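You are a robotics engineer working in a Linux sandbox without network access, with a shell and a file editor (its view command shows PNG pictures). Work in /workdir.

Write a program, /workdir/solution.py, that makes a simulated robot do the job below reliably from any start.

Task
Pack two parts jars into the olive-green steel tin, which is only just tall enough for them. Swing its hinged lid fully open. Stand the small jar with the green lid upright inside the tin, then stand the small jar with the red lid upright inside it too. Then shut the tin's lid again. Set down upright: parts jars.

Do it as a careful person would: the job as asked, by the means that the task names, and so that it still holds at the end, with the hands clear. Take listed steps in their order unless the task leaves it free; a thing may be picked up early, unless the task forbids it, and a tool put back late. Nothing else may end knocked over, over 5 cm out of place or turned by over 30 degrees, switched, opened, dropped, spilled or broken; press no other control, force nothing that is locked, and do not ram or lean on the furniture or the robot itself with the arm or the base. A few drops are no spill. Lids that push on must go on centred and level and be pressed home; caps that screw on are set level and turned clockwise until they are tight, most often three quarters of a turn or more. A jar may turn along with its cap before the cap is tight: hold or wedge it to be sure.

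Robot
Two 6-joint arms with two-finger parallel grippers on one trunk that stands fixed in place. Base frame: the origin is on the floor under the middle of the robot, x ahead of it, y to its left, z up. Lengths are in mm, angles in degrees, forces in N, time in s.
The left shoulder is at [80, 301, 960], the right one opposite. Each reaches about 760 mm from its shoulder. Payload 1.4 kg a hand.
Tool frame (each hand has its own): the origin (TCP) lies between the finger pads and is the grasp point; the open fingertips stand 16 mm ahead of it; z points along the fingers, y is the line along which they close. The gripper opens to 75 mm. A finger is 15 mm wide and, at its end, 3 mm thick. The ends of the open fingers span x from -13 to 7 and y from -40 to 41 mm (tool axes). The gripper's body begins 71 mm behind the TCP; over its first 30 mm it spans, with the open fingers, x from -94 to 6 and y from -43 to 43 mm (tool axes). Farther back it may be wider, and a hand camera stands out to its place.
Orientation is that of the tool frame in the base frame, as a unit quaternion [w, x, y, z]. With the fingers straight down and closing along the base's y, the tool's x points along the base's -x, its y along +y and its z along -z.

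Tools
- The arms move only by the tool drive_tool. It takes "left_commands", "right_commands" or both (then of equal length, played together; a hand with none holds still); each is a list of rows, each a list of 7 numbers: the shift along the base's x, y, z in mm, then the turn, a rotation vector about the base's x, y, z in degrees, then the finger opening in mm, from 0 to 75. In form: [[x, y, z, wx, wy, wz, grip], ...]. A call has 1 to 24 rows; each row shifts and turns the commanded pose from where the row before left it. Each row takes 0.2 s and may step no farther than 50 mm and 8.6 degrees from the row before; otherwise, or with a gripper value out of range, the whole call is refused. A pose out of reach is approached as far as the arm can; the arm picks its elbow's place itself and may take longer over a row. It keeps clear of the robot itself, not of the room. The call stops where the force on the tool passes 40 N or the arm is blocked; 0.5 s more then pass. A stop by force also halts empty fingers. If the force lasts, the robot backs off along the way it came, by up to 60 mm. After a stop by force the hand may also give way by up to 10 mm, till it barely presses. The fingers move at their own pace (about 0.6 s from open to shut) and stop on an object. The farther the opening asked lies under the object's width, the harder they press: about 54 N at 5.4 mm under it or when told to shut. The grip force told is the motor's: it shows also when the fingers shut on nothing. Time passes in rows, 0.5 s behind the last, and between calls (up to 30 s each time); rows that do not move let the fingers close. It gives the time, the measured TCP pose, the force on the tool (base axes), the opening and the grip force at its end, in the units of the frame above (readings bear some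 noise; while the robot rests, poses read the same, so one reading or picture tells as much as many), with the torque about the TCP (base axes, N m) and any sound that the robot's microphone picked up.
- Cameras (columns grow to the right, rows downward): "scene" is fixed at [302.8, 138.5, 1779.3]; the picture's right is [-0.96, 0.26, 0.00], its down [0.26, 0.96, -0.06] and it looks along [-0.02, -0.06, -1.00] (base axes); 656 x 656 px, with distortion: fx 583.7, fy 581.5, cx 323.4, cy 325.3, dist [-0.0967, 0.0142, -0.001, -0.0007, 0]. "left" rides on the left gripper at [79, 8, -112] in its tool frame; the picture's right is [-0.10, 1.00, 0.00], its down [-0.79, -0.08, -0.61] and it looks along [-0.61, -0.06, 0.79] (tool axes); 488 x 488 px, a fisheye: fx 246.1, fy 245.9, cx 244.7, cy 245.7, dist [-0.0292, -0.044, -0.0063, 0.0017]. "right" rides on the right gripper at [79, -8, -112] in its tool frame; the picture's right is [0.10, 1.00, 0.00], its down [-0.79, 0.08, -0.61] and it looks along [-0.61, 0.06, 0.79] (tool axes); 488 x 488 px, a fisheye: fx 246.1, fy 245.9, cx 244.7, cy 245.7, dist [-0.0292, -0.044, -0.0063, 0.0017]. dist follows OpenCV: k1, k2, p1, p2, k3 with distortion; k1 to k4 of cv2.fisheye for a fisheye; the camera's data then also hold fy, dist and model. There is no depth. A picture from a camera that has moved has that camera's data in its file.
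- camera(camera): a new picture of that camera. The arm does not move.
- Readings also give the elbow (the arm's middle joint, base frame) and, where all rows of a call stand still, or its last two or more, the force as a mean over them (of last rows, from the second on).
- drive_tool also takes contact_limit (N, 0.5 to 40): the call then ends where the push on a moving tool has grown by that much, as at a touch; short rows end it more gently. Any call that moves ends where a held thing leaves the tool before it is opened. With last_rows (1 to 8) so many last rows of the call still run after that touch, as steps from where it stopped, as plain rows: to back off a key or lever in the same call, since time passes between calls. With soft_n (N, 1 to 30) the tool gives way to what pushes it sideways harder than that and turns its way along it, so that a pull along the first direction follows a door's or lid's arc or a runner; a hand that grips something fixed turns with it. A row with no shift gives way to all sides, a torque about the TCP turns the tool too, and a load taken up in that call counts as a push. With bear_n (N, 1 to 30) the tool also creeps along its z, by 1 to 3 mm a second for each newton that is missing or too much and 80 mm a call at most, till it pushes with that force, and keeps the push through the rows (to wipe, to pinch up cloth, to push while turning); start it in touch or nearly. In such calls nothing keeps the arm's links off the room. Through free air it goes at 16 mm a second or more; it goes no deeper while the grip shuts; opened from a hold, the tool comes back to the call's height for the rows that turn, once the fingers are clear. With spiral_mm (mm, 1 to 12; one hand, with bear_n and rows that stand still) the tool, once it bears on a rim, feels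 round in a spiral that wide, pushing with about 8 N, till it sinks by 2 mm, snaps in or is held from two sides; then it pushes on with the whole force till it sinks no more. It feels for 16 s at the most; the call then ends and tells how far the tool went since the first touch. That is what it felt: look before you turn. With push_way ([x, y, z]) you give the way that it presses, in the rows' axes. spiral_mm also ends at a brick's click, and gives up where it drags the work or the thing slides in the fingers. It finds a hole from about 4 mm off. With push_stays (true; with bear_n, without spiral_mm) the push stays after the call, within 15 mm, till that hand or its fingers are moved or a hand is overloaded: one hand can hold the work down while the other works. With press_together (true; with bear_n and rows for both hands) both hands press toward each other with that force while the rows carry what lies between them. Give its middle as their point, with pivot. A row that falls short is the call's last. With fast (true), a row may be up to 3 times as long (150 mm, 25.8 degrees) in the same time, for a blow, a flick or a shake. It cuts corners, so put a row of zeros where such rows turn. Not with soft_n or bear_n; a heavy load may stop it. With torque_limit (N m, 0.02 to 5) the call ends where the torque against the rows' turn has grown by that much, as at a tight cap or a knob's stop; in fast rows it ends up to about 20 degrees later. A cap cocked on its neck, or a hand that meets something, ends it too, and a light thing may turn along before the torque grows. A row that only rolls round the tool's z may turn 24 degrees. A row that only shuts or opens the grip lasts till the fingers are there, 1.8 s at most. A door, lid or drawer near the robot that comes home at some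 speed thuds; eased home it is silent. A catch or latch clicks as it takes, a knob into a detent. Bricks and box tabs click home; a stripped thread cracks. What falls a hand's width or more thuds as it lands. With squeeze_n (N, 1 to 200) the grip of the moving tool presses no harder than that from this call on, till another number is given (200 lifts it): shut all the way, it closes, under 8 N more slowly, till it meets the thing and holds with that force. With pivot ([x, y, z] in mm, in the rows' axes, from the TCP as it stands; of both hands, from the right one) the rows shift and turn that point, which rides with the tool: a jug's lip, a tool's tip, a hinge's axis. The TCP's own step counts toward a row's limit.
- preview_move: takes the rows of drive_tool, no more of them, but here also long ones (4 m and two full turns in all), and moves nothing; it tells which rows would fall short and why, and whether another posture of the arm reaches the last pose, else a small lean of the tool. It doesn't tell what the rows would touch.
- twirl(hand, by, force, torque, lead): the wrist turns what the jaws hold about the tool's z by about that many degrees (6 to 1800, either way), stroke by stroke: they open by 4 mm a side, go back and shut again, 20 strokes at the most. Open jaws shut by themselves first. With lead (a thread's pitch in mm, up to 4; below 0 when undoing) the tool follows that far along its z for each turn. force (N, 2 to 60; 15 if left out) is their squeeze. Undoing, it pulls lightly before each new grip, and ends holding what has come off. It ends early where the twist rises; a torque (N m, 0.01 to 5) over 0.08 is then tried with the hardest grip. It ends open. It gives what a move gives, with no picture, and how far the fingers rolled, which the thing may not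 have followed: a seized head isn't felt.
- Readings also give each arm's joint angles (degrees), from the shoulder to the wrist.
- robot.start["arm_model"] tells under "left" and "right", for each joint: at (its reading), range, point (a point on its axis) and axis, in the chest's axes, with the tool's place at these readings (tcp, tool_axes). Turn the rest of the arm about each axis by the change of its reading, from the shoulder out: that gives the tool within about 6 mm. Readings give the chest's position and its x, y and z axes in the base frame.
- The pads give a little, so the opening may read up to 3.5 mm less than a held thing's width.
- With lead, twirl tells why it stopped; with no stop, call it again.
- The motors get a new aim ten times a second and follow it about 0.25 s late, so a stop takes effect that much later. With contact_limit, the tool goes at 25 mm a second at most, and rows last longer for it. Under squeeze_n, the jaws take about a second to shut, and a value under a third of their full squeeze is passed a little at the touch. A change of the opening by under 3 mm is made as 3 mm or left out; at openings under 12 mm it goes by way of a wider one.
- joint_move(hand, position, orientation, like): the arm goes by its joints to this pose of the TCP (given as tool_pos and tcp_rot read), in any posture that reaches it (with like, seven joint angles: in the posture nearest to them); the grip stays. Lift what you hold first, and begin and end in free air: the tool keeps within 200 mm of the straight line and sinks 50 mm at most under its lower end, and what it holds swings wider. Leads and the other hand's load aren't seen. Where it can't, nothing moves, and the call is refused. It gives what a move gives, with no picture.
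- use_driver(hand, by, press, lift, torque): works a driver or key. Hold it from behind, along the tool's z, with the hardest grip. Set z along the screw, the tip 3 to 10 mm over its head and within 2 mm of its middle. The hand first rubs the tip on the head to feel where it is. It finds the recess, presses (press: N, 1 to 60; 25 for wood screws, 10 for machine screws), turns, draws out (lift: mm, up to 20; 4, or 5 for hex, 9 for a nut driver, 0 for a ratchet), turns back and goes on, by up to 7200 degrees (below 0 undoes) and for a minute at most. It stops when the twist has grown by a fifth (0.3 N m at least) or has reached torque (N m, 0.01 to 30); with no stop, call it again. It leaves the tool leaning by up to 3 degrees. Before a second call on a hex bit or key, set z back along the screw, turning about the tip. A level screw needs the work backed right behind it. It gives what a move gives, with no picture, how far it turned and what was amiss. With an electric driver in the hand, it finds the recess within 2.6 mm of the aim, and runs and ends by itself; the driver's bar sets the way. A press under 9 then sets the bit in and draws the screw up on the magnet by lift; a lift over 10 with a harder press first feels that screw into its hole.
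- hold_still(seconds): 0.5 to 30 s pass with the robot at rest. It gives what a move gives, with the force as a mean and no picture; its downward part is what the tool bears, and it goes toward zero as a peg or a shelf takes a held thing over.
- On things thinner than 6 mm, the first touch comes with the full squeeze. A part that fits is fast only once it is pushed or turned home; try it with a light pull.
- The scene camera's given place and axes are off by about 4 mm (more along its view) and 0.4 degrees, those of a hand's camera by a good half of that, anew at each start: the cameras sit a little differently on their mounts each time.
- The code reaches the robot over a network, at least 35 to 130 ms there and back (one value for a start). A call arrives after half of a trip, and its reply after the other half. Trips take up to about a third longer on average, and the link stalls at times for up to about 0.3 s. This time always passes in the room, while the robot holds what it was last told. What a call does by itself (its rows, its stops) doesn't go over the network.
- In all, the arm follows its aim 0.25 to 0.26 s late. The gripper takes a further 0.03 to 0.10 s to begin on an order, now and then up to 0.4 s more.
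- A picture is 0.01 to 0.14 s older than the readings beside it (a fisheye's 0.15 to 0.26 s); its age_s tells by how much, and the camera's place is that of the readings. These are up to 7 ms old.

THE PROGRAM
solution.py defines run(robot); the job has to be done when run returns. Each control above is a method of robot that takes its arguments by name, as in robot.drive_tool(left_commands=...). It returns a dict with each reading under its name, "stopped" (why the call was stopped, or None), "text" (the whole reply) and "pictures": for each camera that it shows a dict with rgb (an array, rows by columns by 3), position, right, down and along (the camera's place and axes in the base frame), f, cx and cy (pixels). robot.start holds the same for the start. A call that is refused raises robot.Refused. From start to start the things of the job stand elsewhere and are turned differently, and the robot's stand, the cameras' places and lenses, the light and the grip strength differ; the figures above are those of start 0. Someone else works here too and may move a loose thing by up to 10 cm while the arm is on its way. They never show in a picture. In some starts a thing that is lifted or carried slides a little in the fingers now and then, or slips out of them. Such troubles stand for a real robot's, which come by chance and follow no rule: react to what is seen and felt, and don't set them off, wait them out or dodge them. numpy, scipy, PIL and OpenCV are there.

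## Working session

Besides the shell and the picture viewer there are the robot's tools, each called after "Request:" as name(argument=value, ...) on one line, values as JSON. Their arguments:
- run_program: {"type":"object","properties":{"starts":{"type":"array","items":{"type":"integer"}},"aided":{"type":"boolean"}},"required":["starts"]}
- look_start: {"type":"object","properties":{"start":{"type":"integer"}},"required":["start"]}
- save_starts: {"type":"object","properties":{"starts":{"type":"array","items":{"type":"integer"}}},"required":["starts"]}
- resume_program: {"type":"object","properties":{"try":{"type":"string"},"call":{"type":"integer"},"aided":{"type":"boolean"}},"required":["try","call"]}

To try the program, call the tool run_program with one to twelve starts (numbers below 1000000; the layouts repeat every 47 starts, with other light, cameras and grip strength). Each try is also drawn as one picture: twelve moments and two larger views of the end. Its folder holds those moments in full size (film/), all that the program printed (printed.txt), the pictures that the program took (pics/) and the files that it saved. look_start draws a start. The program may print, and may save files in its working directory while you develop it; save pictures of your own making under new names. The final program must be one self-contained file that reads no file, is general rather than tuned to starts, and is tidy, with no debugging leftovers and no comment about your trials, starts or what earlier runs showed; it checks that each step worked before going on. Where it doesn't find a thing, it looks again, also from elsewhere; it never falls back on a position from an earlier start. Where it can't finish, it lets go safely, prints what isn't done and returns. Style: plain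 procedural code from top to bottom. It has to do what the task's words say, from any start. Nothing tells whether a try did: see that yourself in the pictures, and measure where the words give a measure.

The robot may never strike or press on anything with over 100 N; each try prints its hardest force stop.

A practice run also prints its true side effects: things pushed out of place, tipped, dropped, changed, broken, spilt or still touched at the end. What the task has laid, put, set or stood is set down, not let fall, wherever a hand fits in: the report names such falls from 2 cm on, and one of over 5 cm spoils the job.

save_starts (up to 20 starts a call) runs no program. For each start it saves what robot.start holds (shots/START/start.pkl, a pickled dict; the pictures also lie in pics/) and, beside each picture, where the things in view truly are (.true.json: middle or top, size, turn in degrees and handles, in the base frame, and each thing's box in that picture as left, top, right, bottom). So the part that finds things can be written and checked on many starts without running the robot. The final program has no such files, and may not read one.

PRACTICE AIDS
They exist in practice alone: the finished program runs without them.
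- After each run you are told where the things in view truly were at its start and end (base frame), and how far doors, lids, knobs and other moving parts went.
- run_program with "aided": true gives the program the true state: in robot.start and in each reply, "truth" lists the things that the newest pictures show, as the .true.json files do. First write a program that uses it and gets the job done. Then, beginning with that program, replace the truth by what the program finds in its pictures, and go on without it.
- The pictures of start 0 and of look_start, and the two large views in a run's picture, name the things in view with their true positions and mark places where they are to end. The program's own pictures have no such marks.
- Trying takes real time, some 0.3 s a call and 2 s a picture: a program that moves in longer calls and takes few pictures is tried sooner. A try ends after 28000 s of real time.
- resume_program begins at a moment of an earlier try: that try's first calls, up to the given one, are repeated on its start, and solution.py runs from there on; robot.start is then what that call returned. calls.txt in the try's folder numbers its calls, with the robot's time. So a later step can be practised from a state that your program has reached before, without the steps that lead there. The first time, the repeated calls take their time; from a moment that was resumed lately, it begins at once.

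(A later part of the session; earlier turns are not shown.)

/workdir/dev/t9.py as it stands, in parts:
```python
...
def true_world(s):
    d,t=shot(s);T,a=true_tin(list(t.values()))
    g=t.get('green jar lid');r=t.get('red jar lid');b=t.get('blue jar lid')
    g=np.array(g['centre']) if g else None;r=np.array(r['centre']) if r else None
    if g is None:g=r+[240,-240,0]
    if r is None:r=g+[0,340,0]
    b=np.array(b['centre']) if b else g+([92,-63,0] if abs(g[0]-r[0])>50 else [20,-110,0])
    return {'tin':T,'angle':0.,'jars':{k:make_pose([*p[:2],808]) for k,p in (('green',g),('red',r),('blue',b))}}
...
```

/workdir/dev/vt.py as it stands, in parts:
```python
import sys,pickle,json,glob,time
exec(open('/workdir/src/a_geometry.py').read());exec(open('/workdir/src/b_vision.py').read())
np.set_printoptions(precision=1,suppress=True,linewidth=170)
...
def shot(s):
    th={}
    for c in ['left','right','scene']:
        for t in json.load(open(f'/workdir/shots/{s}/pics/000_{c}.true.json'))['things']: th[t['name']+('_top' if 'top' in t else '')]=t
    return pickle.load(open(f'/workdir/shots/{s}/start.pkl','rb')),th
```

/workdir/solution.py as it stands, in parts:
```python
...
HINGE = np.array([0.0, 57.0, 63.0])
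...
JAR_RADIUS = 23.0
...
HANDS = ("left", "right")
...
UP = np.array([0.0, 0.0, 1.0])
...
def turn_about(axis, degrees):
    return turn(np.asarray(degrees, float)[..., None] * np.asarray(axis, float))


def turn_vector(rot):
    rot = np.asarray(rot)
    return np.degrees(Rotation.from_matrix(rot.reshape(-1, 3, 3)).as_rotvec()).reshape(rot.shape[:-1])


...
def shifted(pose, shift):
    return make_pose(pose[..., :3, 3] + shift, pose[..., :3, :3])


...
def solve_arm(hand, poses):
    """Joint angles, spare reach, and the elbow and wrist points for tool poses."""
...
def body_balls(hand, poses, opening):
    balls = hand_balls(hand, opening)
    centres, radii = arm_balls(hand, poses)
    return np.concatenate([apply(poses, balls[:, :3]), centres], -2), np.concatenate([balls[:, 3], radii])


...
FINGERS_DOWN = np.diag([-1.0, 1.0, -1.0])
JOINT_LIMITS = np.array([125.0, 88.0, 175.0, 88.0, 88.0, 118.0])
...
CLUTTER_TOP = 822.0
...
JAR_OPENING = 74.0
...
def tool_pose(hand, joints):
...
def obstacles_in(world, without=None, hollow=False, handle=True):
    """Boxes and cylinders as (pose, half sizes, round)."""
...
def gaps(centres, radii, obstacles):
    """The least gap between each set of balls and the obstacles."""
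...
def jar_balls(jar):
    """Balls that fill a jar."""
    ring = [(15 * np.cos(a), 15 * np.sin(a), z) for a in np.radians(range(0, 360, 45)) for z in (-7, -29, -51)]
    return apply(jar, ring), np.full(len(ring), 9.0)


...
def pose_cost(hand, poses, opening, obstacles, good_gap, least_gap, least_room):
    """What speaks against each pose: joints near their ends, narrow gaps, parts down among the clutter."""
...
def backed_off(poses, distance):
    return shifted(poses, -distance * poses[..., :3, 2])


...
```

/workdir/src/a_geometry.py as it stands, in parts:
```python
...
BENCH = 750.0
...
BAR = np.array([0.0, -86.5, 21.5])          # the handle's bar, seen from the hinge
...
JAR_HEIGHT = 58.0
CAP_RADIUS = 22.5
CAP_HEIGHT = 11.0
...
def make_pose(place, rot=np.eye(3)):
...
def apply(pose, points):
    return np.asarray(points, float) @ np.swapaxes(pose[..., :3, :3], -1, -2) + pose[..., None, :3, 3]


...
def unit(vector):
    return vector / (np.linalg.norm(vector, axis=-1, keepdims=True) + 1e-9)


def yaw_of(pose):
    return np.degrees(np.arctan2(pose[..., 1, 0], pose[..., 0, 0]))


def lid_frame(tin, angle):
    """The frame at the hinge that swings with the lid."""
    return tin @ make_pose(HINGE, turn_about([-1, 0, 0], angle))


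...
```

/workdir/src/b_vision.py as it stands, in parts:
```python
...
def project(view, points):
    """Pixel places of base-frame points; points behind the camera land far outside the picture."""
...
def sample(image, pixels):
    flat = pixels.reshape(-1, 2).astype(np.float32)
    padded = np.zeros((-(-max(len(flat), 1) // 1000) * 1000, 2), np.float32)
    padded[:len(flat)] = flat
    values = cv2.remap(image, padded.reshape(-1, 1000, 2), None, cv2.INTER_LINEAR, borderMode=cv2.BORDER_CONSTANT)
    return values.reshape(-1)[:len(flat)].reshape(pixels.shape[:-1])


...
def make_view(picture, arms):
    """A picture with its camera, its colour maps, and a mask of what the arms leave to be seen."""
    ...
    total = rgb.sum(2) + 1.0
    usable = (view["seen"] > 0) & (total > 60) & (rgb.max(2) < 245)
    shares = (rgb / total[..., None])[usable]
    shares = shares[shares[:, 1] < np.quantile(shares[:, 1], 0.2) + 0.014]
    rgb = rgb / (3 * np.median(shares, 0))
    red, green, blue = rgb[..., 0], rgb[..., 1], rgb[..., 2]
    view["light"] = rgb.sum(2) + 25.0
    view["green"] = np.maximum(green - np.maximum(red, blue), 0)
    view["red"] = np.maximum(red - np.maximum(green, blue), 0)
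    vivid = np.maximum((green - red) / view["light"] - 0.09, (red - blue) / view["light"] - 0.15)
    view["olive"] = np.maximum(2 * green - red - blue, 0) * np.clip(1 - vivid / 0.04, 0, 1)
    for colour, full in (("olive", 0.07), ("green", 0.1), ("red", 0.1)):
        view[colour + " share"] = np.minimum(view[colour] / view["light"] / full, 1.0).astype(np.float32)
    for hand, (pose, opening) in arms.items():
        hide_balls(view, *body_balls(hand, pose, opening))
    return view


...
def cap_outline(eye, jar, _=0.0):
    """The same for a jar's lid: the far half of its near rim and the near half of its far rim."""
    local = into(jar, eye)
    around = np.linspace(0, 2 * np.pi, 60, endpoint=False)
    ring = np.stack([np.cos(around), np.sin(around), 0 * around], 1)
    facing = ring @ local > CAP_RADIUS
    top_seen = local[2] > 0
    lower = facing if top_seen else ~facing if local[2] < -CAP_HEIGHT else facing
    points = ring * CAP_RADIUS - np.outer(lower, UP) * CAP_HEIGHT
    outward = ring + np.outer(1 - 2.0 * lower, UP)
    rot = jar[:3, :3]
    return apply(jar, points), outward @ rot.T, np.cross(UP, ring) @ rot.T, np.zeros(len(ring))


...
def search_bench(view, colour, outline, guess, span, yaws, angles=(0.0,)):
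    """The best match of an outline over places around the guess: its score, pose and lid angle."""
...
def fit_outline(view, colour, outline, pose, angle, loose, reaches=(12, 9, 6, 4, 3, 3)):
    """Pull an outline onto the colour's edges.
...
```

View /workdir/dev/h.png

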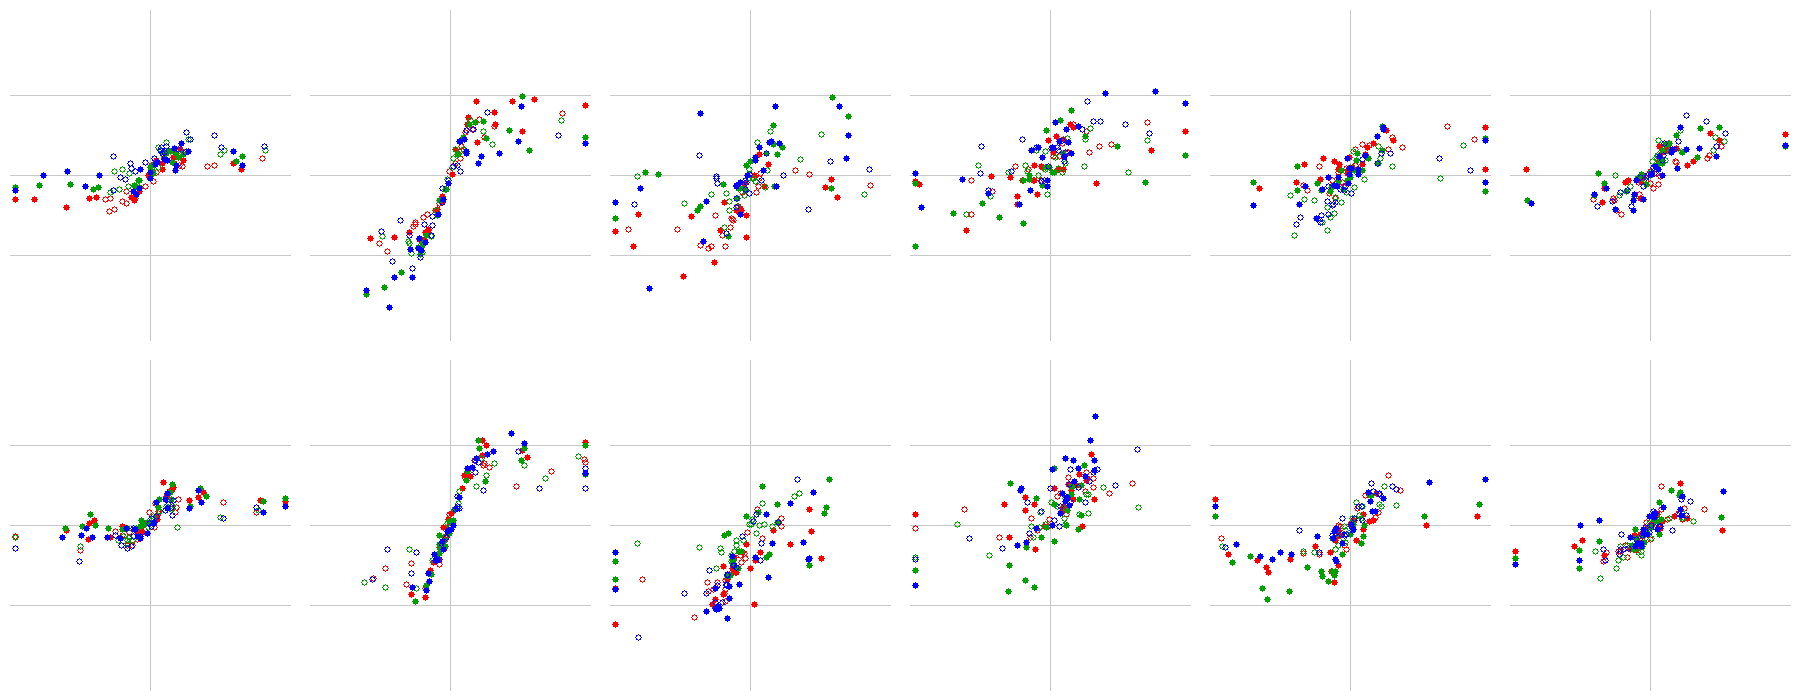

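```bash
cd /workdir
python3 - <<'EOF'
s=open('src/b_vision.py').read()
s=s.replace('''    """The same for a jar's lid: the far half of its near rim and the near half of its far rim."""''','''    """The same for a jar's lid: the far half of the rim that faces the eye, and the near half of the other."""''')
s=s.replace('''    facing = ring @ local > CAP_RADIUS
    top_seen = local[2] > 0
    lower = facing if top_seen else ~facing if local[2] < -CAP_HEIGHT else facing
''','''    lower = ring @ local > CAP_RADIUS
''')
s=s.replace('''the far half of the rim that faces the eye, and the near half of the other."""''','''the far part of its upper rim and the near part of its lower rim."""''')
s=s.replace('''    view["red"] = np.maximum(red - np.maximum(green, blue), 0)
''','''    view["red"] = np.maximum(red - np.maximum(green, blue), 0)
    view["blue"] = np.maximum(blue - np.maximum(red, green), 0)
''')
s=s.replace('''("red", 0.1)):''','''("red", 0.1), ("blue", 0.1)):''')
s+='''

# ---------------------------------------------------------------- finding things

CELL = 2.5
WORK_AREA = np.stack(np.meshgrid(np.arange(120, 900, CELL), np.arange(-560, 560, CELL), indexing="ij"), -1)


def from_above(view, image, height):
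    """A picture redrawn over the work area, for what lies at this height."""
    points = np.dstack([WORK_AREA, np.full(WORK_AREA.shape[:2], height)])
    return cv2.remap(image.astype(np.float32), project(view, points).astype(np.float32), None, cv2.INTER_LINEAR)


def ring_mean(image, inner, outer):
    reach = int(outer / CELL)
    distance = np.hypot(*np.mgrid[-reach:reach + 1, -reach:reach + 1]) * CELL
    kernel = ((distance >= inner) & (distance <= outer)).astype(np.float32)
    return cv2.filter2D(image, -1, kernel / kernel.sum(), borderType=cv2.BORDER_CONSTANT)


def peaks_of(scores, count, apart):
    scores = scores.copy()
    for _ in range(count):
        cell = np.unravel_index(scores.argmax(), scores.shape)
        yield WORK_AREA[cell], scores[cell]
        scores[np.linalg.norm(WORK_AREA - WORK_AREA[cell], axis=-1) < apart] = -1.0


def handle_evidence(view, tin, angle):
    """How clearly the bare metal bar shows before the paint, from 0 to 1."""
    lid = lid_frame(tin, angle)
    centres = apply(lid, [BAR + [x, 0, 0] for x in np.linspace(-16, 16, 9)])
    across = unit(np.cross(lid[:3, 0], centres - view["position"]))
    pixels = project(view, centres + np.array([-10, -2, 0, 2, 10.0])[:, None, None] * across)
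    paint = sample(view["olive share"], pixels)
    shown = sample(view["seen"], pixels).min(0)
    return float(np.mean(shown * (1 - paint[1:4].min(0) / (paint[[0, 4]].min(0) + 0.02)).clip(0, 1)))


def find_tin(view, angles):
    """The tin's pose and its lid's angle anywhere in the work area, or None."""
    paint = from_above(view, view["olive share"] * view["seen"], BENCH + 55)
    found = []
    for place, cover in peaks_of(ring_mean(paint, 0, 55) - 0.7 * ring_mean(paint, 125, 145), 2, 150):
        if cover < 0.15:
            break
        for angle in angles:
            rough = search_bench(view, "olive", tin_outline, make_pose([*place, BENCH]), 48, range(0, 180, 12), (angle,))[1]
            others = search_bench(view, "olive", tin_outline, make_pose([*place, BENCH]), 48, range(180, 360, 12), (angle,))[1]
            for guess in (rough, others):
                score, tin, _ = search_bench(view, "olive", tin_outline, guess, 9, (-6, -3, 0, 3, 6), (angle,))
                tin, fitted, matched, seen = fit_outline(view, "olive", tin_outline, tin, angle, [15, 15, 2, 0.3, 0.3, 6, 8 if angle else 2],
                                                         (6, 4, 3, 3))
                handle = handle_evidence(view, tin, fitted) if fitted < 30 else 0.5
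                found.append((matched + 0.3 * handle, tin, fitted, matched, seen, handle, score))
    found.sort(key=lambda entry: -entry[0])
    return found


def find_jar(view, colour):
    """The pose of the standing jar with this lid anywhere in the work area, or None."""
    strength = from_above(view, view[colour] / view["light"], BENCH + JAR_HEIGHT - 2)
    seen = from_above(view, view["seen"], BENCH + JAR_HEIGHT - 2)
    inside, around = ring_mean(strength, 0, 18), ring_mean(strength, 28, 34)
    spread = np.sqrt(np.maximum(ring_mean(strength ** 2, 0, 18) - inside ** 2, 0))
    scores = (inside - around - spread) / (inside + 0.01) * (ring_mean(seen, 0, 18) > 0.5)
    found = []
    for place, score in peaks_of(scores, 3, 40):
        jar, _, matched, shown = fit_outline(view, colour, cap_outline, make_pose([*place, BENCH + JAR_HEIGHT]), 0.0,
                                             [10, 10, 2, 0.3, 0.3, 0, 0], (5, 3, 3))
        found.append((score, jar, matched, shown))
    return found
'''
open('src/b_vision.py','w').write(s)
EOF
cat > dev/t13.py <<'EOF'
exec(open('dev/t9.py').read().split("if __name__")[0])
for s in range(40):
    d,t=shot(s);w=true_world(s);v=make_view(d['pictures']['scene'],{})
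    t0=time.time();f=find_tin(v,(0.,));t1=time.time()
    out=f"{s} cam{v['position'].astype(int)} "
    for e in f[:2]: out+=f"[{np.linalg.norm((e[1]-w['tin'])[:2,3]):.0f} {(yaw_of(e[1])-yaw_of(w['tin'])+90)%360-90:.0f} m{e[3]:.2f} h{e[5]:.2f}] "
    for c in ('green','red','blue'):
        out+='| '+' '.join(f"{np.linalg.norm((e[1]-w['jars'][c])[:2,3]):.0f}:{e[0]:.2f}/{e[2]:.1f}" for e in find_jar(v,c)[:2])
    print(out)
print(t1-t0,time.time()-t1)
EOF
python3 dev/t13.py
```

```text
0 cam[ 302  138 1779] [7 0 m1.00 h0.55] [7 180 m0.87 h0.02] | 6:0.83/1.0 91:0.36/0.3| 5:0.77/1.0 372:0.65/0.5| 371:0.45/0.8 394:0.32/0.6
1 cam[ 254  -27 1696] [3 -0 m1.00 h0.65] [2 180 m0.88 h0.02] | 4:0.91/1.0 136:0.38/0.3| 4:0.85/1.0 376:0.61/0.4| 6:0.86/1.0 178:0.34/0.3
2 cam[ 288 -178 1674] [3 1 m0.79 h0.65] [2 181 m0.67 h0.01] | 2:0.91/1.0 464:0.64/0.8| 5:0.94/1.0 380:0.55/0.4| 2:0.93/1.0 494:0.57/0.8
3 cam[ 187 -121 1710] [5 -0 m0.54 h0.67] [293 247 m0.29 h0.89] | 4:0.64/0.6 564:0.61/0.8| 5:0.91/0.9 348:0.36/0.5| 4:0.91/1.0 230:0.63/0.3
4 cam[ 315  -94 1728] [2 -0 m0.77 h0.55] [2 180 m0.65 h0.02] | 1:0.92/1.0 650:0.60/0.6| 2:0.92/1.0 390:0.60/0.6| 2:0.92/1.0 322:0.62/0.4
5 cam[ 112   40 1689] [5 0 m0.96 h0.68] [5 180 m0.85 h0.02] | 4:0.91/1.0 425:0.41/0.4| 7:0.93/1.0 359:0.62/0.5| 3:0.76/0.7 247:0.60/0.5
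6 cam[ 564  -33 1660] [1 0 m0.97 h0.63] [1 180 m0.89 h0.02] | 1:0.91/1.0 455:0.43/0.3| 2:0.86/1.0 334:0.67/0.6| 1:0.87/1.0 543:0.58/0.6
7 cam[ 520  180 1697] [4 -0 m1.00 h0.62] [4 180 m0.85 h0.02] | 4:0.90/1.0 579:0.62/0.7| 4:0.71/1.0 333:0.63/0.5| 4:0.88/1.0 610:0.58/0.6
8 cam[ 301  -84 1726] [3 -0 m1.00 h0.58] [3 180 m0.89 h0.02] | 3:0.92/1.0 392:0.46/0.3| 2:0.84/0.8 385:0.60/0.6| 3:0.91/1.0 302:0.61/0.4
9 cam[ 578   78 1685] [4 0 m1.00 h0.75] [5 180 m0.87 h0.02] | 3:0.91/1.0 559:0.61/0.7| 2:0.79/1.0 702:0.49/0.2| 3:0.88/1.0 592:0.57/0.7
10 cam[ 378 -188 1723] [6 0 m0.95 h0.63] [6 180 m0.89 h0.02] | 5:0.92/1.0 288:0.47/0.3| 6:0.92/1.0 307:0.59/0.7| 5:0.93/1.0 218:0.36/0.5
11 cam[ 670 -137 1687] [7 -0 m1.00 h0.53] [7 179 m0.89 h0.02] | 8:0.91/1.0 652:0.64/0.8| 6:0.84/1.0 412:0.39/0.5| 8:0.90/1.0 328:0.60/0.4
12 cam[ 597 -117 1727] [6 -0 m1.00 h0.63] [6 180 m0.87 h0.04] | 6:0.83/1.0 558:0.59/0.8| 5:0.68/0.9 295:0.50/0.4| 6:0.73/1.0 590:0.54/0.7
13 cam[ 781  220 1976] [14 -0 m0.96 h0.41] [14 180 m0.89 h0.02] | 12:0.67/1.0 517:0.62/0.7| 15:0.65/0.9 349:0.50/0.6| 543:0.47/0.5 407:0.29/0.3
14 cam[ 430 -171 1733] [8 -0 m0.83 h0.72] [8 180 m0.70 h0.02] | 8:0.91/1.0 557:0.60/0.8| 6:0.82/0.9 662:0.45/0.3| 9:0.88/1.0 231:0.59/0.4
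15 cam[  70  142 1687] [1 -0 m0.93 h0.71] [1 179 m0.81 h0.02] | 2:0.92/1.0 230:0.42/0.3| 1:0.94/1.0 469:0.41/0.2| 245:0.47/0.5 355:0.41/0.3
16 cam[ 288  211 1695] [11 0 m0.93 h0.57] [11 180 m0.82 h0.02] | 10:0.92/1.0 439:0.66/0.7| 10:0.93/1.0 488:0.53/0.2| 11:0.90/1.0 444:0.27/0.3
17 cam[ 330    4 1709] [4 -0 m0.81 h0.66] [4 180 m0.73 h0.02] | 5:0.92/1.0 275:0.45/0.3| 4:0.90/1.0 376:0.74/0.5| 6:0.92/1.0 247:0.55/0.4
18 cam[ 482  164 1716] [15 0 m0.94 h0.64] [15 180 m0.80 h0.01] | 15:0.91/1.0 154:0.45/0.3| 15:0.89/1.0 304:0.48/0.4| 15:0.91/1.0 597:0.56/0.6
19 cam[ 150   61 1721] [5 -0 m0.80 h0.69] [4 180 m0.69 h0.02] | 5:0.92/1.0 446:0.39/0.3| 6:0.92/1.0 333:0.65/0.5| 5:0.92/1.0 265:0.61/0.3
20 cam[ 588  -40 1686] [2 0 m1.00 h0.69] [2 180 m0.85 h0.02] | 2:0.87/1.0 159:0.36/0.3| 3:0.81/1.0 284:0.38/0.4| 2:0.82/1.0 622:0.54/0.6
21 cam[ 223  136 1705] [3 0 m0.90 h0.67] [3 180 m0.78 h0.02] | 4:0.92/1.0 536:0.60/0.7| 4:0.95/1.0 376:0.66/0.3| 4:0.92/1.0 258:0.60/0.6
22 cam[ 427 -198 1699] [11 0 m0.92 h0.60] [10 180 m0.74 h0.02] | 11:0.88/1.0 703:0.66/0.6| 11:0.82/0.9 431:0.53/0.7| 12:0.71/1.0 439:0.50/0.7
23 cam[ 283 -170 1759] [6 1 m1.00 h0.60] [6 181 m0.87 h0.02] | 5:0.92/1.0 486:0.61/0.7| 8:0.83/1.0 373:0.61/0.5| 254:0.62/0.8 514:0.55/0.6
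24 cam[ 210  668 1370] [6 0 m0.87 h0.00] [6 180 m0.76 h0.02] | 8:0.80/1.0 82:0.45/0.4| 5:0.87/1.0 713:0.46/0.3| 9:0.67/1.0 246:0.35/0.4
25 cam[ 667   76 1663] [4 -0 m1.00 h0.69] [5 180 m0.87 h0.03] | 6:0.89/1.0 138:0.35/0.3| 2:0.73/0.9 428:0.45/0.4| 6:0.81/1.0 349:0.35/0.5
26 cam[  83 -228 2046] [6 0 m0.61 h0.61] [358 182 m0.52 h0.24] | 9:0.91/1.0 402:0.49/0.3| 6:0.87/0.9 466:0.63/0.5| 10:0.91/1.0 348:0.57/0.4
27 cam[ 302  -82 1730] [2 1 m0.99 h0.66] [3 181 m0.88 h0.02] | 3:0.91/1.0 691:0.64/0.8| 2:0.94/1.0 453:0.66/0.5| 4:0.91/1.0 333:0.59/0.4
28 cam[ 513  167 1722] [6 -0 m0.96 h0.75] [6 180 m0.84 h0.02] | 5:0.91/1.0 285:0.45/0.3| 3:0.86/0.9 301:0.44/0.2| 5:0.91/1.0 598:0.54/0.6
29 cam[ 229  -71 1790] [3 -0 m0.86 h0.51] [3 180 m0.76 h0.02] | 2:0.91/1.0 606:0.65/0.8| 5:0.92/1.0 448:0.61/0.5| 1:0.91/1.0 633:0.60/0.8
30 cam[  85   30 1691] [7 0 m0.55 h0.73] [301 7 m0.27 h0.81] | 5:0.90/0.8 526:0.38/0.4| 6:0.79/0.7 417:0.62/0.8| 347:0.61/0.5 260:0.45/0.6
31 cam[ 348 -265 1746] [2 0 m1.00 h0.61] [2 180 m0.88 h0.02] | 0:0.91/1.0 461:0.45/0.3| 3:0.94/1.0 463:0.55/0.6| 1:0.90/1.0 738:0.70/0.5
32 cam[ 545 -149 1650] [7 -0 m0.99 h0.64] [7 180 m0.89 h0.02] | 6:0.91/1.0 504:0.61/0.6| 7:0.85/0.8 370:0.60/0.5| 5:0.83/1.0 533:0.54/0.7
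33 cam[ 167   69 2051] [5 1 m0.77 h0.60] [5 181 m0.66 h0.02] | 8:0.63/0.6 516:0.62/0.7| 4:0.88/0.9 382:0.64/0.5| 8:0.89/1.0 543:0.58/0.6
34 cam[ 560  -37 1694] [7 -0 m1.00 h0.69] [6 180 m0.87 h0.02] | 8:0.89/1.0 522:0.64/0.8| 7:0.80/0.9 341:0.54/0.6| 8:0.81/1.0 550:0.55/0.8
35 cam[ 585 -429 2014] [9 -1 m0.96 h0.66] [8 180 m0.71 h0.02] | 9:0.89/1.0 635:0.63/0.8| 8:0.80/1.0 506:0.45/0.5| 10:0.90/1.0 665:0.57/0.7
36 cam[ 536  101 1667] [8 -0 m1.00 h0.73] [9 180 m0.88 h0.02] | 8:0.89/1.0 245:0.37/0.2| 8:0.73/0.8 366:0.64/0.5| 9:0.79/1.0 484:0.55/0.7
37 cam[ 414 -163 1742] [9 -0 m0.71 h0.65] [8 180 m0.66 h0.02] | 11:0.92/1.0 551:0.64/0.9| 7:0.94/1.0 318:0.60/0.6| 13:0.92/1.0 207:0.61/0.4
38 cam[ 258  -90 1687] [8 0 m0.80 h0.61] [7 180 m0.67 h0.02] | 9:0.92/1.0 269:0.45/0.4| 8:0.93/0.9 319:0.65/0.6| 10:0.91/1.0 243:0.49/0.5
39 cam[ 606 -124 1699] [7 -0 m1.00 h0.75] [7 180 m0.83 h0.02] | 7:0.90/1.0 627:0.64/0.8| 10:0.80/1.0 389:0.41/0.3| 7:0.81/1.0 656:0.54/0.6
0.19735050201416016 0.14565420150756836
```

```bash
cd /workdir && cat > src/d_motion.py <<'EOF'


# ---------------------------------------------------------------- moving
# The rig is a dict: the robot, its latest reading, and for each hand the commanded pose ("aim"),
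# the commanded opening, and the trim that makes up for the sag of its joints.

JOINT_LAG = np.array([0.2, 0.7, 0.35, 0.2, 0.2, 0.2])


def read_pose(rig, hand):
    w, x, y, z = rig["reading"][hand + "_tcp_rot"]
    return make_pose(rig["reading"][hand + "_tool_pos"], Rotation.from_quat([x, y, z, w]).as_matrix())


def make_rig(robot):
    rig = {"robot": robot, "reading": robot.start}
    rig["aim"] = {hand: read_pose(rig, hand) for hand in HANDS}
    rig["opening"] = {hand: JAR_OPENING for hand in HANDS}
    rig["trim"] = {hand: np.zeros(6) for hand in HANDS}
    return rig


def joints_of(rig, hand):
    return solve_arm(hand, read_pose(rig, hand))[0]


def pose_of(rig, hand):
    return tool_pose(hand, joints_of(rig, hand))


def width_of(rig, hand):
    return rig["reading"][hand + "_width"]


def nearest_joints(hand, poses):
    """Joint angles for poses; a pose that is out of reach is approached as far as the arm can."""
    joints = np.clip(solve_arm(hand, poses)[0], 2.5 - JOINT_LIMITS, JOINT_LIMITS - 2.5)
    joints[..., 2] = np.maximum(joints[..., 2], 24.0)
    return joints


def subdivide(hand, path, step):
    """A path of joint angles cut into pieces of at most this many mm, and as many degrees as a sixth of it."""
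    pieces = [path[:1]]
    for start, end in zip(path[:-1], path[1:]):
        poses = tool_pose(hand, np.linspace(start, end, 9))
        shift = np.linalg.norm(np.diff(poses[:, :3, 3], axis=0), axis=1).max()
        turned = np.linalg.norm(turn_vector(poses[1:, :3, :3] @ poses[:-1, :3, :3].transpose(0, 2, 1)), axis=1).max()
        count = int(np.ceil(8 * max(shift / step, turned / min(step / 2, 6.0)) + 1e-6))
        pieces.append(np.linspace(start, end, count + 1)[1:])
    return np.vstack(pieces)


def send_rows(rig, hand, rows, **options):
    """Play rows on one hand. False where the robot stopped short."""
    for first in range(0, len(rows), 24):
        commands = [[*map(float, row), float(rig["opening"][hand])] for row in rows[first:first + 24]]
        rig["reading"] = rig["robot"].drive_tool(**{hand + "_commands": commands}, **options)
        if rig["reading"]["stopped"] or "out of reach" in rig["reading"]["text"]:
            rig["trim"][hand] = np.zeros(6)
            rig["aim"][hand] = read_pose(rig, hand)
            return False
    return True


def drive(rig, hand, path, step=12.0, **options):
    """Move through a list of joint angles, leading each joint by what its friction holds back."""
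    path = subdivide(hand, np.vstack([joints_of(rig, hand), *path]), step)
    aims = tool_pose(hand, path[1:] + JOINT_LAG * np.tanh(np.diff(path, axis=0) / 0.15) + rig["trim"][hand])
    aims = np.concatenate([[rig["aim"][hand]], aims])
    rows = np.hstack([np.diff(aims[:, :3, 3], axis=0), turn_vector(aims[1:, :3, :3] @ aims[:-1, :3, :3].transpose(0, 2, 1))])
    parts = np.ceil(np.maximum(np.linalg.norm(rows[:, :3], axis=1) / 48, np.linalg.norm(rows[:, 3:], axis=1) / 8.2) + 1e-9)
    rows = np.repeat(rows / parts[:, None], parts.astype(int), axis=0)
    rig["aim"][hand] = aims[-1]
    return send_rows(rig, hand, np.vstack([rows, np.zeros(6)]), **options)


def move(rig, hand, poses, step=12.0):
    return drive(rig, hand, nearest_joints(hand, np.array(poses)), step)


def settle(rig, hand, pose, tolerance=1.5):
    """Move to a pose and work off the miss that the soft joints leave."""
    goal = nearest_joints(hand, pose)
    for _ in range(4):
        if not drive(rig, hand, [goal]):
            return False
        miss = np.linalg.norm((pose_of(rig, hand) - tool_pose(hand, goal))[:3, 3])
        if miss < tolerance or miss > 15:
            break
        rig["trim"][hand] = np.clip(rig["trim"][hand] + 0.5 * (goal - joints_of(rig, hand)), -2.0, 2.0)
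    return miss < 5.0


def set_fingers(rig, hand, opening, squeeze=200):
    rig["opening"][hand] = opening
    send_rows(rig, hand, np.zeros((3, 6)), squeeze_n=squeeze)
    return width_of(rig, hand)


def clearance_along(hand, path, opening, obstacles, carried):
    """For each step of a path: the room to the known things, and to the clutter on the bench."""
    poses = tool_pose(hand, path)
    centres, radii = body_balls(hand, poses, opening)
    if carried is not None:
        jar_centres, jar_radii = jar_balls(poses @ carried)
        centres, radii = np.concatenate([centres, jar_centres], 1), np.concatenate([radii, jar_radii])
    lowest = (centres[..., 2] - radii).min(-1)
    return np.minimum(gaps(centres, radii, obstacles), lowest - BENCH), lowest - CLUTTER_TOP


def travel(rig, hand, goal, world, carried=None, without=None):
    """Go to joint angles by the clearest of many ways. carried is a held jar's pose in the tool frame."""
    start = joints_of(rig, hand)
    obstacles = obstacles_in(world, without=without)
    opening = 2 * JAR_RADIUS if carried is not None else rig["opening"][hand]
    ends = tool_pose(hand, np.array([start, goal]))
    random = np.random.default_rng(0)
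    best = (np.inf, None)
    for attempt in range(90):
        size = 0.0 if attempt == 0 else random.uniform(0.1, 1.0)
        vias = shifted(ends, size * random.normal([-15, 0, 90], [35, 35, 35], (2, 3)))
        vias = nearest_joints(hand, vias)
        vias += size * random.uniform(0, 0.4, (2, 1)) * (vias[::-1] - vias)
        path = np.array([start, *vias, goal])
        fine = subdivide(hand, path, 14.0)
        room, headroom = clearance_along(hand, fine, opening, obstacles, carried)
        cost = np.sum(0.02 + np.maximum(1 - room / 40, 0) ** 2 + np.maximum(1 - room / 14, 0) ** 2 * 30
                      + np.clip(1 - headroom / 25, 0, 1.5) ** 2 * 0.5)
        if room.min() > min(room[0] - 3, room[-1] - 3, 6.0) and cost < best[0]:
            best = (cost, path)
            if attempt == 0 and room.min() > 35 and headroom.min() > 20:
                break
    return best[1] is not None and drive(rig, hand, best[1][1:], 30.0)


def look(rig, camera, carried=None):
    picture = rig["robot"].camera(camera=camera)["pictures"][camera]
    return make_view(picture, {hand: (pose_of(rig, hand), width_of(rig, hand)) for hand in HANDS})
EOF
cat > dev/aid.py <<'EOF'
import pickle
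np.set_printoptions(precision=1,suppress=True,linewidth=170)
def true_things(r):
    t=r['truth']
    return t.get('things',t) if isinstance(t,dict) else t
def true_tin(things):
    L=[t for t in things if t['name']=='battery tin lid'][0]
    B=[t for t in things if t['name']=='steel battery tin' and 'centre' in t]
    ax=-unit(np.array(L['axis']));yaw=np.degrees(np.arctan2(ax[1],ax[0]))
    R=turn_about(UP,yaw);c=np.array(L['pivot'])-R@HINGE
    if B: c=(c+np.array(B[0]['centre']))/2
    c[2]=750
    return make_pose(c,R),L['now']
EOF
cat > dev/e3.py <<'EOF'
def run(robot):
    rig=make_rig(robot);T=true_things(robot.start);tin,_=true_tin(T)
    jars={t['name'].split()[0]:make_pose([*t['centre'][:2],808]) for t in T if t['name'].endswith('jar lid')}
    world={'tin':tin,'angle':0.,'jars':jars};rng=np.random.default_rng(1);n=0
    def park(h): return travel(rig,h,np.array([40 if h=='left' else -40,-5,100,75,0,0.]),world)
    print([park(h) for h in HANDS],pose_of(rig,'left')[:3,3])
    for h in HANDS:
        k=0
        while k<9:
            rot=turn_about(UP,rng.uniform(-180,180))@turn_about([0,-1,0],rng.uniform(0,55))@turn_about([1,0,0],rng.uniform(-30,30))@FINGERS_DOWN
            P=backed_off(make_pose(tin[:3,3]+[0,0,90],rot),rng.uniform(50,80))
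            if not np.isfinite(pose_cost(h,P[None],74,obstacles_in(world),30,22,5))[0]: continue
            k+=1;ok=travel(rig,h,nearest_joints(h,P),world);e0=(pose_of(rig,h)-P)[:3,3];t0=rig['reading']['t']
            s=settle(rig,h,P);print(h,ok,s,e0,(pose_of(rig,h)-P)[:3,3],rig['trim'][h],round(rig['reading']['t']-t0,1))
            r=robot.camera(camera=h);n+=1
            pickle.dump({'pic':r['pictures'][h],'cam':h,'r':{k:v for k,v in rig['reading'].items() if k!='pictures'},'truth':r.get('truth'),'tin':tin},open(f'snap{n:03d}.pkl','wb'))
        park(h)
EOF
cat src/[a-d]_*.py dev/aid.py dev/e3.py > solution.py; python3 -c "exec(open('solution.py').read())"
```

```text
(no output)
```

Request:
run_program(starts=[33,19,26], aided=true)

```text
start 33: the program ran to its end; ended at 105 s after 68 calls; force stops 0; side effects: none; picture: runs/007_start33/film.png
truly, at the start (base frame, mm): battery tin lid middle [381.0, 65.0, 814.0], turned to -0.0 degrees (shut 0.0, open 100.0); M5 parts jar middle [483.0, -45.0, 777.0], turned -45.0 degrees; M3 parts jar middle [243.0, 196.0, 777.0], turned -45.0 degrees; red jar lid middle [243.0, 196.0, 802.0], turned -45.0 degrees; steel battery tin middle [380.0, 71.0, 781.0], turned 4.0 degrees; green jar lid middle [483.0, -45.0, 802.0], turned -45.0 degrees; radio throttle stick middle [501.0, 297.0, 811.0], turned to -25.0 degrees (shut -25.0, open 25.0); parts dish middle [412.0, 344.0, 762.0], turned -45.0 degrees; radio yaw gimbal middle [509.0, 305.0, 788.0], turned to 0.0 degrees (shut -25.0, open 25.0); circuit board middle [350.0, 392.0, 756.0], turned -53.0 degrees; radio power button middle [539.0, 270.0, 792.0], slid to -0.0 (shut 0.0, open 2.0); radio pitch stick middle [574.0, 240.0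, 814.0], turned to -0.0 degrees (shut -25.0, open 25.0); radio controller middle [543.0, 275.0, 774.0], turned -45.0 degrees; radio roll gimbal middle [574.0, 240.0, 788.0], turned to 0.0 degrees (shut -25.0, open 25.0); circuit board middle [297.0, 445.0, 756.0], turned -39.0 degrees; blue jar lid middle [575.0, -108.0, 802.0], turned -45.0 degrees
truly, at the end (base frame, mm): battery tin lid middle [381.0, 65.0, 814.0], turned to -0.0 degrees (shut 0.0, open 100.0); M5 parts jar middle [483.0, -45.0, 777.0], turned -45.0 degrees; M3 parts jar middle [243.0, 196.0, 777.0], turned -45.0 degrees; circuit board middle [297.0, 445.0, 756.0], turned -39.0 degrees; soldering iron middle [313.0, 624.0, 790.0], turned 45.0 degrees; circuit board middle [350.0, 392.0, 756.0], turned -53.0 degrees; solder wire tube middle [384.0, 537.0, 757.0], turned 25.0 degrees; iron stand middle [304.0, 615.0, 775.0], turned -45.0 degrees; nail brush middle [449.0, 499.0, 767.0], turned 35.0 degrees; parts dish middle [412.0, 344.0, 762.0], turned -45.0 degrees; red jar lid middle [243.0, 196.0, 802.0], turned -45.0 degrees; soldering iron cord middle [143.0, 647.0, 756.0]; brass wool middle [442.0, 633.0, 769.0], slid to -0.0 (shut 0.0, open 7.0); insulating tape middle [502.0, 431.0, 759.0], turned -45.0 degrees; radio throttle stick middle [501.0, 297.0, 811.0], turned to -25.0 degrees (shut -25.0, open 25.0); brass wool tip cleaner middle [442.0, 633.0, 761.0], turned -45.0 degrees
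truly, parts that move: battery tin lid turns from 0 (shut) to 100 (open) degrees: -0 at the start, -0 to -0 on the way, -0 at the end; radio throttle stick turns from -25 (shut) to 25 (open) degrees: -25 at the start, -25 to -25 on the way, -25 at the end; radio yaw gimbal turns from -25 (shut) to 25 (open) degrees: 0 at the start, 0 to 0 on the way, 0 at the end; radio power button slides from 0 (shut) to 2 (open) mm: -0 at the start, -0 to -0 on the way, -0 at the end; radio pitch stick turns from -25 (shut) to 25 (open) degrees: -0 at the start, -0 to -0 on the way, -0 at the end; radio roll gimbal turns from -25 (shut) to 25 (open) degrees: 0 at the start, 0 to 0 on the way, 0 at the end; brass wool slides from 0 (shut) to 7 (open) mm: -0 at the start, -0 to -0 on the way, -0 at the end; radio beeper switch turns from -20 (shut) to 20 (open) degrees: -20 at the start, -20 to -20 on the way, -20 at the end
[True, True] [ 247.8  457.1 1017.7]
left True True [-0.3 -0.1  0.6] [-0.5 -0.3  0. ] [0. 0. 0. 0. 0. 0.] 1.0
left True True [-0.5 -0.5  0.7] [-0.5 -0.1 -0.4] [0. 0. 0. 0. 0. 0.] 0.9
left True True [-1.9  0.4 -0. ] [ 0.2  0.3 -0.4] [0. 0. 0. 0. 0. 0.] 0.9
left True True [-1.5  1.3 -0.6] [-0.5  0.7  0.6] [0. 0. 0. 0. 0. 0.] 1.0
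left True True [-1.  -0.5 -0.6] [-0.3  0.4 -0.5] [0. 0. 0. 0. 0. 0.] 1.0
left True True [-1.2 -0.   1.6] [-1.   0.3  0.5] [0. 0. 0. 0. 0. 0.] 0.9
left True True [0.1 0.3 1. ] [-0.5 -0.2  0.4] [0. 0. 0. 0. 0. 0.] 1.0
left True True [-0.6  0.9 -1.5] [-0.7  0.6 -1.2] [-0.1  0.  -0.2  0.1  0.1 -0. ] 1.9
left True True [-0.6 -0.1 -0.3] [-0.4  0.1 -0.2] [-0.1  0.  -0.2  0.1  0.1 -0. ] 0.9
right True True [ 0.6 -0.8 -0.9] [-0.1 -0.5 -0.8] [0. 0. 0. 0. 0. 0.] 1.0
right True True [-0.  -0.4 -1.3] [-0.2 -0.3 -0.9] [ 0.1 -0.  -0.1  0.1  0.   0.1] 1.9
right True True [1.6 1.4 0.2] [ 0.4  0.3 -0.2] [ 0.1  0.1 -0.7  0.4 -0.  -0.1] 3.8
right True True [-0.4  2.1  0.1] [1.1 0.1 0.2] [-0.  -0.  -0.5  0.2  0.1 -0.1] 2.0
right True True [-0.   2.   1.3] [0.1 0.5 0.1] [-0.1 -0.1 -0.3  0.2  0.1 -0.2] 1.9
right True True [-0.  -0.4  1.1] [ 0.8 -0.   1.3] [-0.1 -0.1 -0.3  0.2  0.1 -0.2] 1.0
right True True [1.2 0.5 0.2] [ 0.4  0.1 -0.3] [-0.1 -0.1 -0.3  0.2  0.1 -0.2] 1.0
right True True [ 0.3 -0.7  1. ] [ 0.1 -0.2 -0.4] [ 0.  -0.1 -0.2  0.1  0.1  0. ] 1.9
right True True [1.2 0.7 0.7] [0.7 0.5 0.4] [ 0.  -0.1 -0.2  0.1  0.1  0. ] 1.0

start 19: the program ran to its end; ended at 105 s after 67 calls; force stops 0; side effects: none; picture: runs/007_start19/film.png
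truly, at the start (base frame, mm): battery tin lid middle [431.0, 3.0, 814.0], turned to -0.0 degrees (shut 0.0, open 100.0); M5 parts jar middle [519.0, -80.0, 777.0], turned -45.0 degrees; M3 parts jar middle [279.0, 160.0, 777.0], turned -45.0 degrees; red jar lid middle [279.0, 160.0, 802.0], turned -45.0 degrees; steel battery tin middle [426.0, -1.0, 781.0], turned 124.0 degrees; green jar lid middle [519.0, -80.0, 802.0], turned -45.0 degrees; parts dish middle [412.0, 345.0, 762.0], turned -45.0 degrees; radio yaw gimbal middle [509.0, 306.0, 788.0], turned to 0.0 degrees (shut -25.0, open 25.0); radio controller middle [543.0, 275.0, 774.0], turned -45.0 degrees; circuit board middle [350.0, 393.0, 756.0], turned -53.0 degrees; radio roll gimbal middle [574.0, 241.0, 788.0], turned to 0.0 degrees (shut -25.0, open 25.0); blue jar lid middle [611.0, -144.0, 802.0], turned -45.0 degrees; M2 parts jar middle [611.0, -144.0, 777.0], turned -45.0 degrees; circuit board middle [297.0, 446.0, 756.0], turned -39.0 degrees; battery checker middle [612.0, 117.0, 766.0], turned 45.0 degrees; insulating tape middle [502.0, 432.0, 759.0], turned -45.0 degrees
truly, at the end (base frame, mm): battery tin lid middle [431.0, 3.0, 814.0], turned to -0.0 degrees (shut 0.0, open 100.0); M5 parts jar middle [519.0, -80.0, 777.0], turned -45.0 degrees; steel battery tin top [426.0, -1.0, 752.0], turned 124.0 degrees; M3 parts jar middle [279.0, 160.0, 777.0], turned -45.0 degrees; circuit board middle [297.0, 446.0, 756.0], turned -39.0 degrees; soldering iron middle [313.0, 624.0, 790.0], turned 45.0 degrees; circuit board middle [350.0, 393.0, 756.0], turned -53.0 degrees; solder wire tube middle [384.0, 537.0, 757.0], turned 25.0 degrees; iron stand middle [304.0, 615.0, 775.0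], turned -45.0 degrees; nail brush middle [449.0, 499.0, 767.0], turned 35.0 degrees; parts dish middle [412.0, 345.0, 762.0], turned -45.0 degrees; soldering iron cord middle [143.0, 647.0, 756.0]; radio throttle stick middle [501.0, 297.0, 811.0], turned to -25.0 degrees (shut -25.0, open 25.0); insulating tape middle [502.0, 432.0, 759.0], turned -45.0 degrees; red jar lid middle [279.0, 160.0, 802.0], turned -45.0 degrees; radio yaw gimbal middle [509.0, 306.0, 788.0], turned to 0.0 degrees (shut -25.0, open 25.0)
truly, parts that move: battery tin lid turns from 0 (shut) to 100 (open) degrees: -0 at the start, -0 to -0 on the way, -0 at the end; radio yaw gimbal turns from -25 (shut) to 25 (open) degrees: 0 at the start, 0 to 0 on the way, 0 at the end; radio roll gimbal turns from -25 (shut) to 25 (open) degrees: 0 at the start, 0 to 0 on the way, 0 at the end; brass wool slides from 0 (shut) to 7 (open) mm: -0 at the start, -0 to -0 on the way, -0 at the end; radio pitch stick turns from -25 (shut) to 25 (open) degrees: -0 at the start, -0 to -0 on the way, -0 at the end; radio throttle stick turns from -25 (shut) to 25 (open) degrees: -25 at the start, -25 to -25 on the way, -25 at the end; radio power button slides from 0 (shut) to 2 (open) mm: -0 at the start, -0 to -0 on the way, -0 at the end
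[True, True] [ 247.3  457.  1018.3]
left True True [1.6 0.1 1.3] [ 0.2  0.2 -0.3] [0. 0. 0. 0. 0. 0.] 1.0
left True True [0.8 0.1 0.1] [ 0.3 -0.2  0.2] [0. 0. 0. 0. 0. 0.] 1.0
left True True [-0.2 -0.  -2.1] [ 0.5 -0.2 -0.4] [ 0.1 -0.2  0.   0.1 -0.   0.1] 2.0
left True True [-0.3  0.9  0.1] [-0.7  0.5 -0.1] [ 0.1 -0.2  0.   0.1 -0.   0.1] 1.0
left True True [1.2 1.9 0.7] [-0.4  0.6  0.5] [ 0.1 -0.2  0.   0.1 -0.   0.1] 1.0
left True True [-0.3 -0.   0.7] [0.4 0.5 0.3] [ 0.1 -0.2  0.   0.1 -0.   0.1] 1.0
left True True [-0.9 -0.4 -3.7] [ 0.6 -0.8  0.7] [ 0.1 -0.3  0.1  0.   0.2  0. ] 2.0
left True True [0.1 2.1 0.7] [-0.2 -1.   0.2] [ 0.  -0.4  0.2 -0.3  0.2 -0.1] 3.0
left True True [0.9 0.9 1.3] [-0.5  0.1  0.6] [ 0.  -0.4  0.2 -0.3  0.2 -0.1] 1.0
right True True [-0.2 -2.1  0.5] [ 0.7 -0.4  0.2] [0. 0. 0. 0. 0. 0.] 1.0
right True True [ 0.1 -0.6 -2.9] [-0.   0.1 -0.4] [ 0.1  0.1  0.1 -0.2 -0.2  0. ] 2.2
right True True [-0.8 -0.4 -2.5] [ 0.4 -0.4 -1.1] [ 0.1  0.1  0.1 -0.2 -0.2  0. ] 1.0
right True True [ 0.9 -0.1 -0.5] [-0.   0.  -1.5] [ 0.1 -0.2  0.3 -0.3 -0.  -0.1] 3.0
right True True [-1.9  2.1 -1.1] [-0.8  0.4 -0.5] [ 0.  -0.2 -0.1  0.1 -0.1  0.1] 2.0
right True True [0.4 0.5 4. ] [-0.  -0.5  0.7] [ 0.  -0.2 -0.1  0.1 -0.1  0.1] 1.1
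right True True [-0.7  1.  -0.6] [-0.7  0.5 -0.8] [ 0.  -0.2 -0.1  0.1 -0.1  0.1] 1.0
right True True [-1.8  0.  -1. ] [ 0.1  0.6 -0.2] [ 0.  -0.2 -0.1  0.1 -0.1  0.1] 1.0
right True True [-0.3  0.2  2.1] [-0.1  0.3  0.1] [ 0.  -0.2 -0.1  0.1 -0.1  0.1] 1.0

start 26: the program ran to its end; ended at 109 s after 68 calls; force stops 0; side effects: none; picture: runs/007_start26/film.png
truly, at the start (base frame, mm): battery tin lid middle [407.0, -31.0, 814.0], turned to -0.0 degrees (shut 0.0, open 100.0); M5 parts jar middle [530.0, -191.0, 777.0], turned -45.0 degrees; M3 parts jar middle [290.0, 50.0, 777.0], turned -45.0 degrees; red jar lid middle [290.0, 50.0, 802.0], turned -45.0 degrees; steel battery tin middle [403.0, -35.0, 781.0], turned 134.0 degrees; green jar lid middle [530.0, -191.0, 802.0], turned -45.0 degrees; parts dish middle [447.0, 309.0, 762.0], turned -45.0 degrees; blue jar lid middle [622.0, -254.0, 802.0], turned -45.0 degrees; circuit board middle [385.0, 357.0, 756.0], turned -53.0 degrees; radio yaw gimbal middle [544.0, 270.0, 788.0], turned to 0.0 degrees (shut -25.0, open 25.0); radio power button middle [574.0, 235.0, 792.0], slid to -0.0 (shut 0.0, open 2.0); M2 parts jar middle [622.0, -254.0, 777.0], turned -45.0 degrees; radio pitch stick middle [609.0, 205.0, 814.0], turned to -0.0 degrees (shut -25.0, open 25.0); radio controller middle [579.0, 240.0, 774.0], turned -45.0 degrees; circuit board middle [332.0, 410.0, 756.0], turned -39.0 degrees; radio roll gimbal middle [609.0, 205.0, 788.0], turned to 0.0 degrees (shut -25.0, open 25.0)
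truly, at the end (base frame, mm): battery tin lid middle [407.0, -31.0, 814.0], turned to -0.0 degrees (shut 0.0, open 100.0); M5 parts jar middle [530.0, -191.0, 777.0], turned -45.0 degrees; steel battery tin top [403.0, -35.0, 752.0], turned 134.0 degrees; M3 parts jar middle [290.0, 50.0, 777.0], turned -45.0 degrees; soldering iron middle [348.0, 589.0, 790.0], turned 45.0 degrees; circuit board middle [332.0, 410.0, 756.0], turned -39.0 degrees; iron stand middle [339.0, 580.0, 775.0], turned -45.0 degrees; solder wire tube middle [419.0, 501.0, 757.0], turned 25.0 degrees; soldering iron cord middle [178.0, 612.0, 756.0]; circuit board middle [385.0, 357.0, 756.0], turned -53.0 degrees; nail brush middle [484.0, 463.0, 767.0], turned 35.0 degrees; parts dish middle [447.0, 309.0, 762.0], turned -45.0 degrees; brass wool middle [477.0, 598.0, 769.0], slid to -0.0 (shut 0.0, open 7.0); brass wool tip cleaner middle [477.0, 598.0, 761.0], turned -45.0 degrees; soldering station middle [339.0, 764.0, 785.0], turned -45.0 degrees; insulating tape middle [537.0, 396.0, 759.0], turned -45.0 degrees
truly, parts that move: battery tin lid turns from 0 (shut) to 100 (open) degrees: -0 at the start, -0 to -0 on the way, -0 at the end; radio yaw gimbal turns from -25 (shut) to 25 (open) degrees: 0 at the start, 0 to 0 on the way, 0 at the end; radio power button slides from 0 (shut) to 2 (open) mm: -0 at the start, -0 to -0 on the way, -0 at the end; radio pitch stick turns from -25 (shut) to 25 (open) degrees: -0 at the start, -0 to -0 on the way, -0 at the end; radio roll gimbal turns from -25 (shut) to 25 (open) degrees: 0 at the start, 0 to 0 on the way, 0 at the end; soldering temperature dial turns from -125 (shut) to 125 (open) degrees: -125 at the start, -125 to -125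 on the way, -125 at the end; brass wool slides from 0 (shut) to 7 (open) mm: -0 at the start, -0 to -0 on the way, -0 at the end; radio beeper switch turns from -20 (shut) to 20 (open) degrees: -20 at the start, -20 to -20 on the way, -20 at the end
[True, True] [ 246.9  455.6 1016.4]
left True True [-0.2 -1.7  2.3] [ 0.1 -0.4  0.4] [0. 0. 0. 0. 0. 0.] 1.0
left True True [ 0.4  1.2 -1.1] [-0.3 -0.3 -0.4] [0. 0. 0. 0. 0. 0.] 1.0
left True True [ 0.1 -0.1 -2.2] [-0.2 -0.5 -1.1] [0. 0. 0. 0. 0. 0.] 1.0
left True True [-0.2 -1.1  3.4] [-0.3  0.6 -0.5] [-0.1 -0.1  0.4 -0.3  0.5 -0.1] 4.1
left True True [-0.3  0.3 -3.4] [ 0.2 -0.2 -0.6] [-0.1 -0.3  0.4 -0.3  0.4 -0.1] 2.0
left True True [ 0.3  1.4 -1.4] [-0.2 -0.2 -0.4] [-0.  -0.3 -0.   0.1  0.1 -0.1] 3.1
left True True [0.6 1.1 0.4] [-0.   0.5  0.3] [-0.  -0.3 -0.   0.1  0.1 -0.1] 1.0
left True True [-0.8 -0.2 -0.4] [ 0.4  0.1 -0. ] [-0.  -0.3 -0.   0.1  0.1 -0.1] 1.0
left True True [ 0.8 -0.   0.8] [0.8 0.1 0.6] [-0.  -0.3 -0.   0.1  0.1 -0.1] 1.0
right True True [ 2.6 -0.1 -0.1] [0.8 0.8 0.2] [0. 0. 0. 0. 0. 0.] 1.0
right True True [-2.1  1.8 -0.3] [-0.6  0.4 -0.3] [0. 0. 0. 0. 0. 0.] 1.0
right True True [-0.5 -1.2 -2.3] [-0.7 -0.1  0. ] [0. 0. 0. 0. 0. 0.] 1.0
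right True True [-0.3  0.4 -0.9] [-0.1  0.  -0.4] [0. 0. 0. 0. 0. 0.] 1.1
right True True [-0.3 -0.3 -1.3] [ 0.3  0.5 -1. ] [0. 0. 0. 0. 0. 0.] 1.0
right True True [-1.2  0.7 -2.3] [-0.2  0.2  0.1] [0. 0. 0. 0. 0. 0.] 1.0
right True True [ 0.3  0.6 -0.3] [ 0.7  0.3 -0.1] [0. 0. 0. 0. 0. 0.] 1.1
right True True [-1.2 -0.2 -0.5] [-0.9 -0.5 -0.6] [0. 0. 0. 0. 0. 0.] 1.0
right True True [-0.8 -0.3 -1.8] [-0.4 -0.3 -1.3] [ 0.  -0.1 -0.  -0.  -0.1 -0. ] 2.0
```

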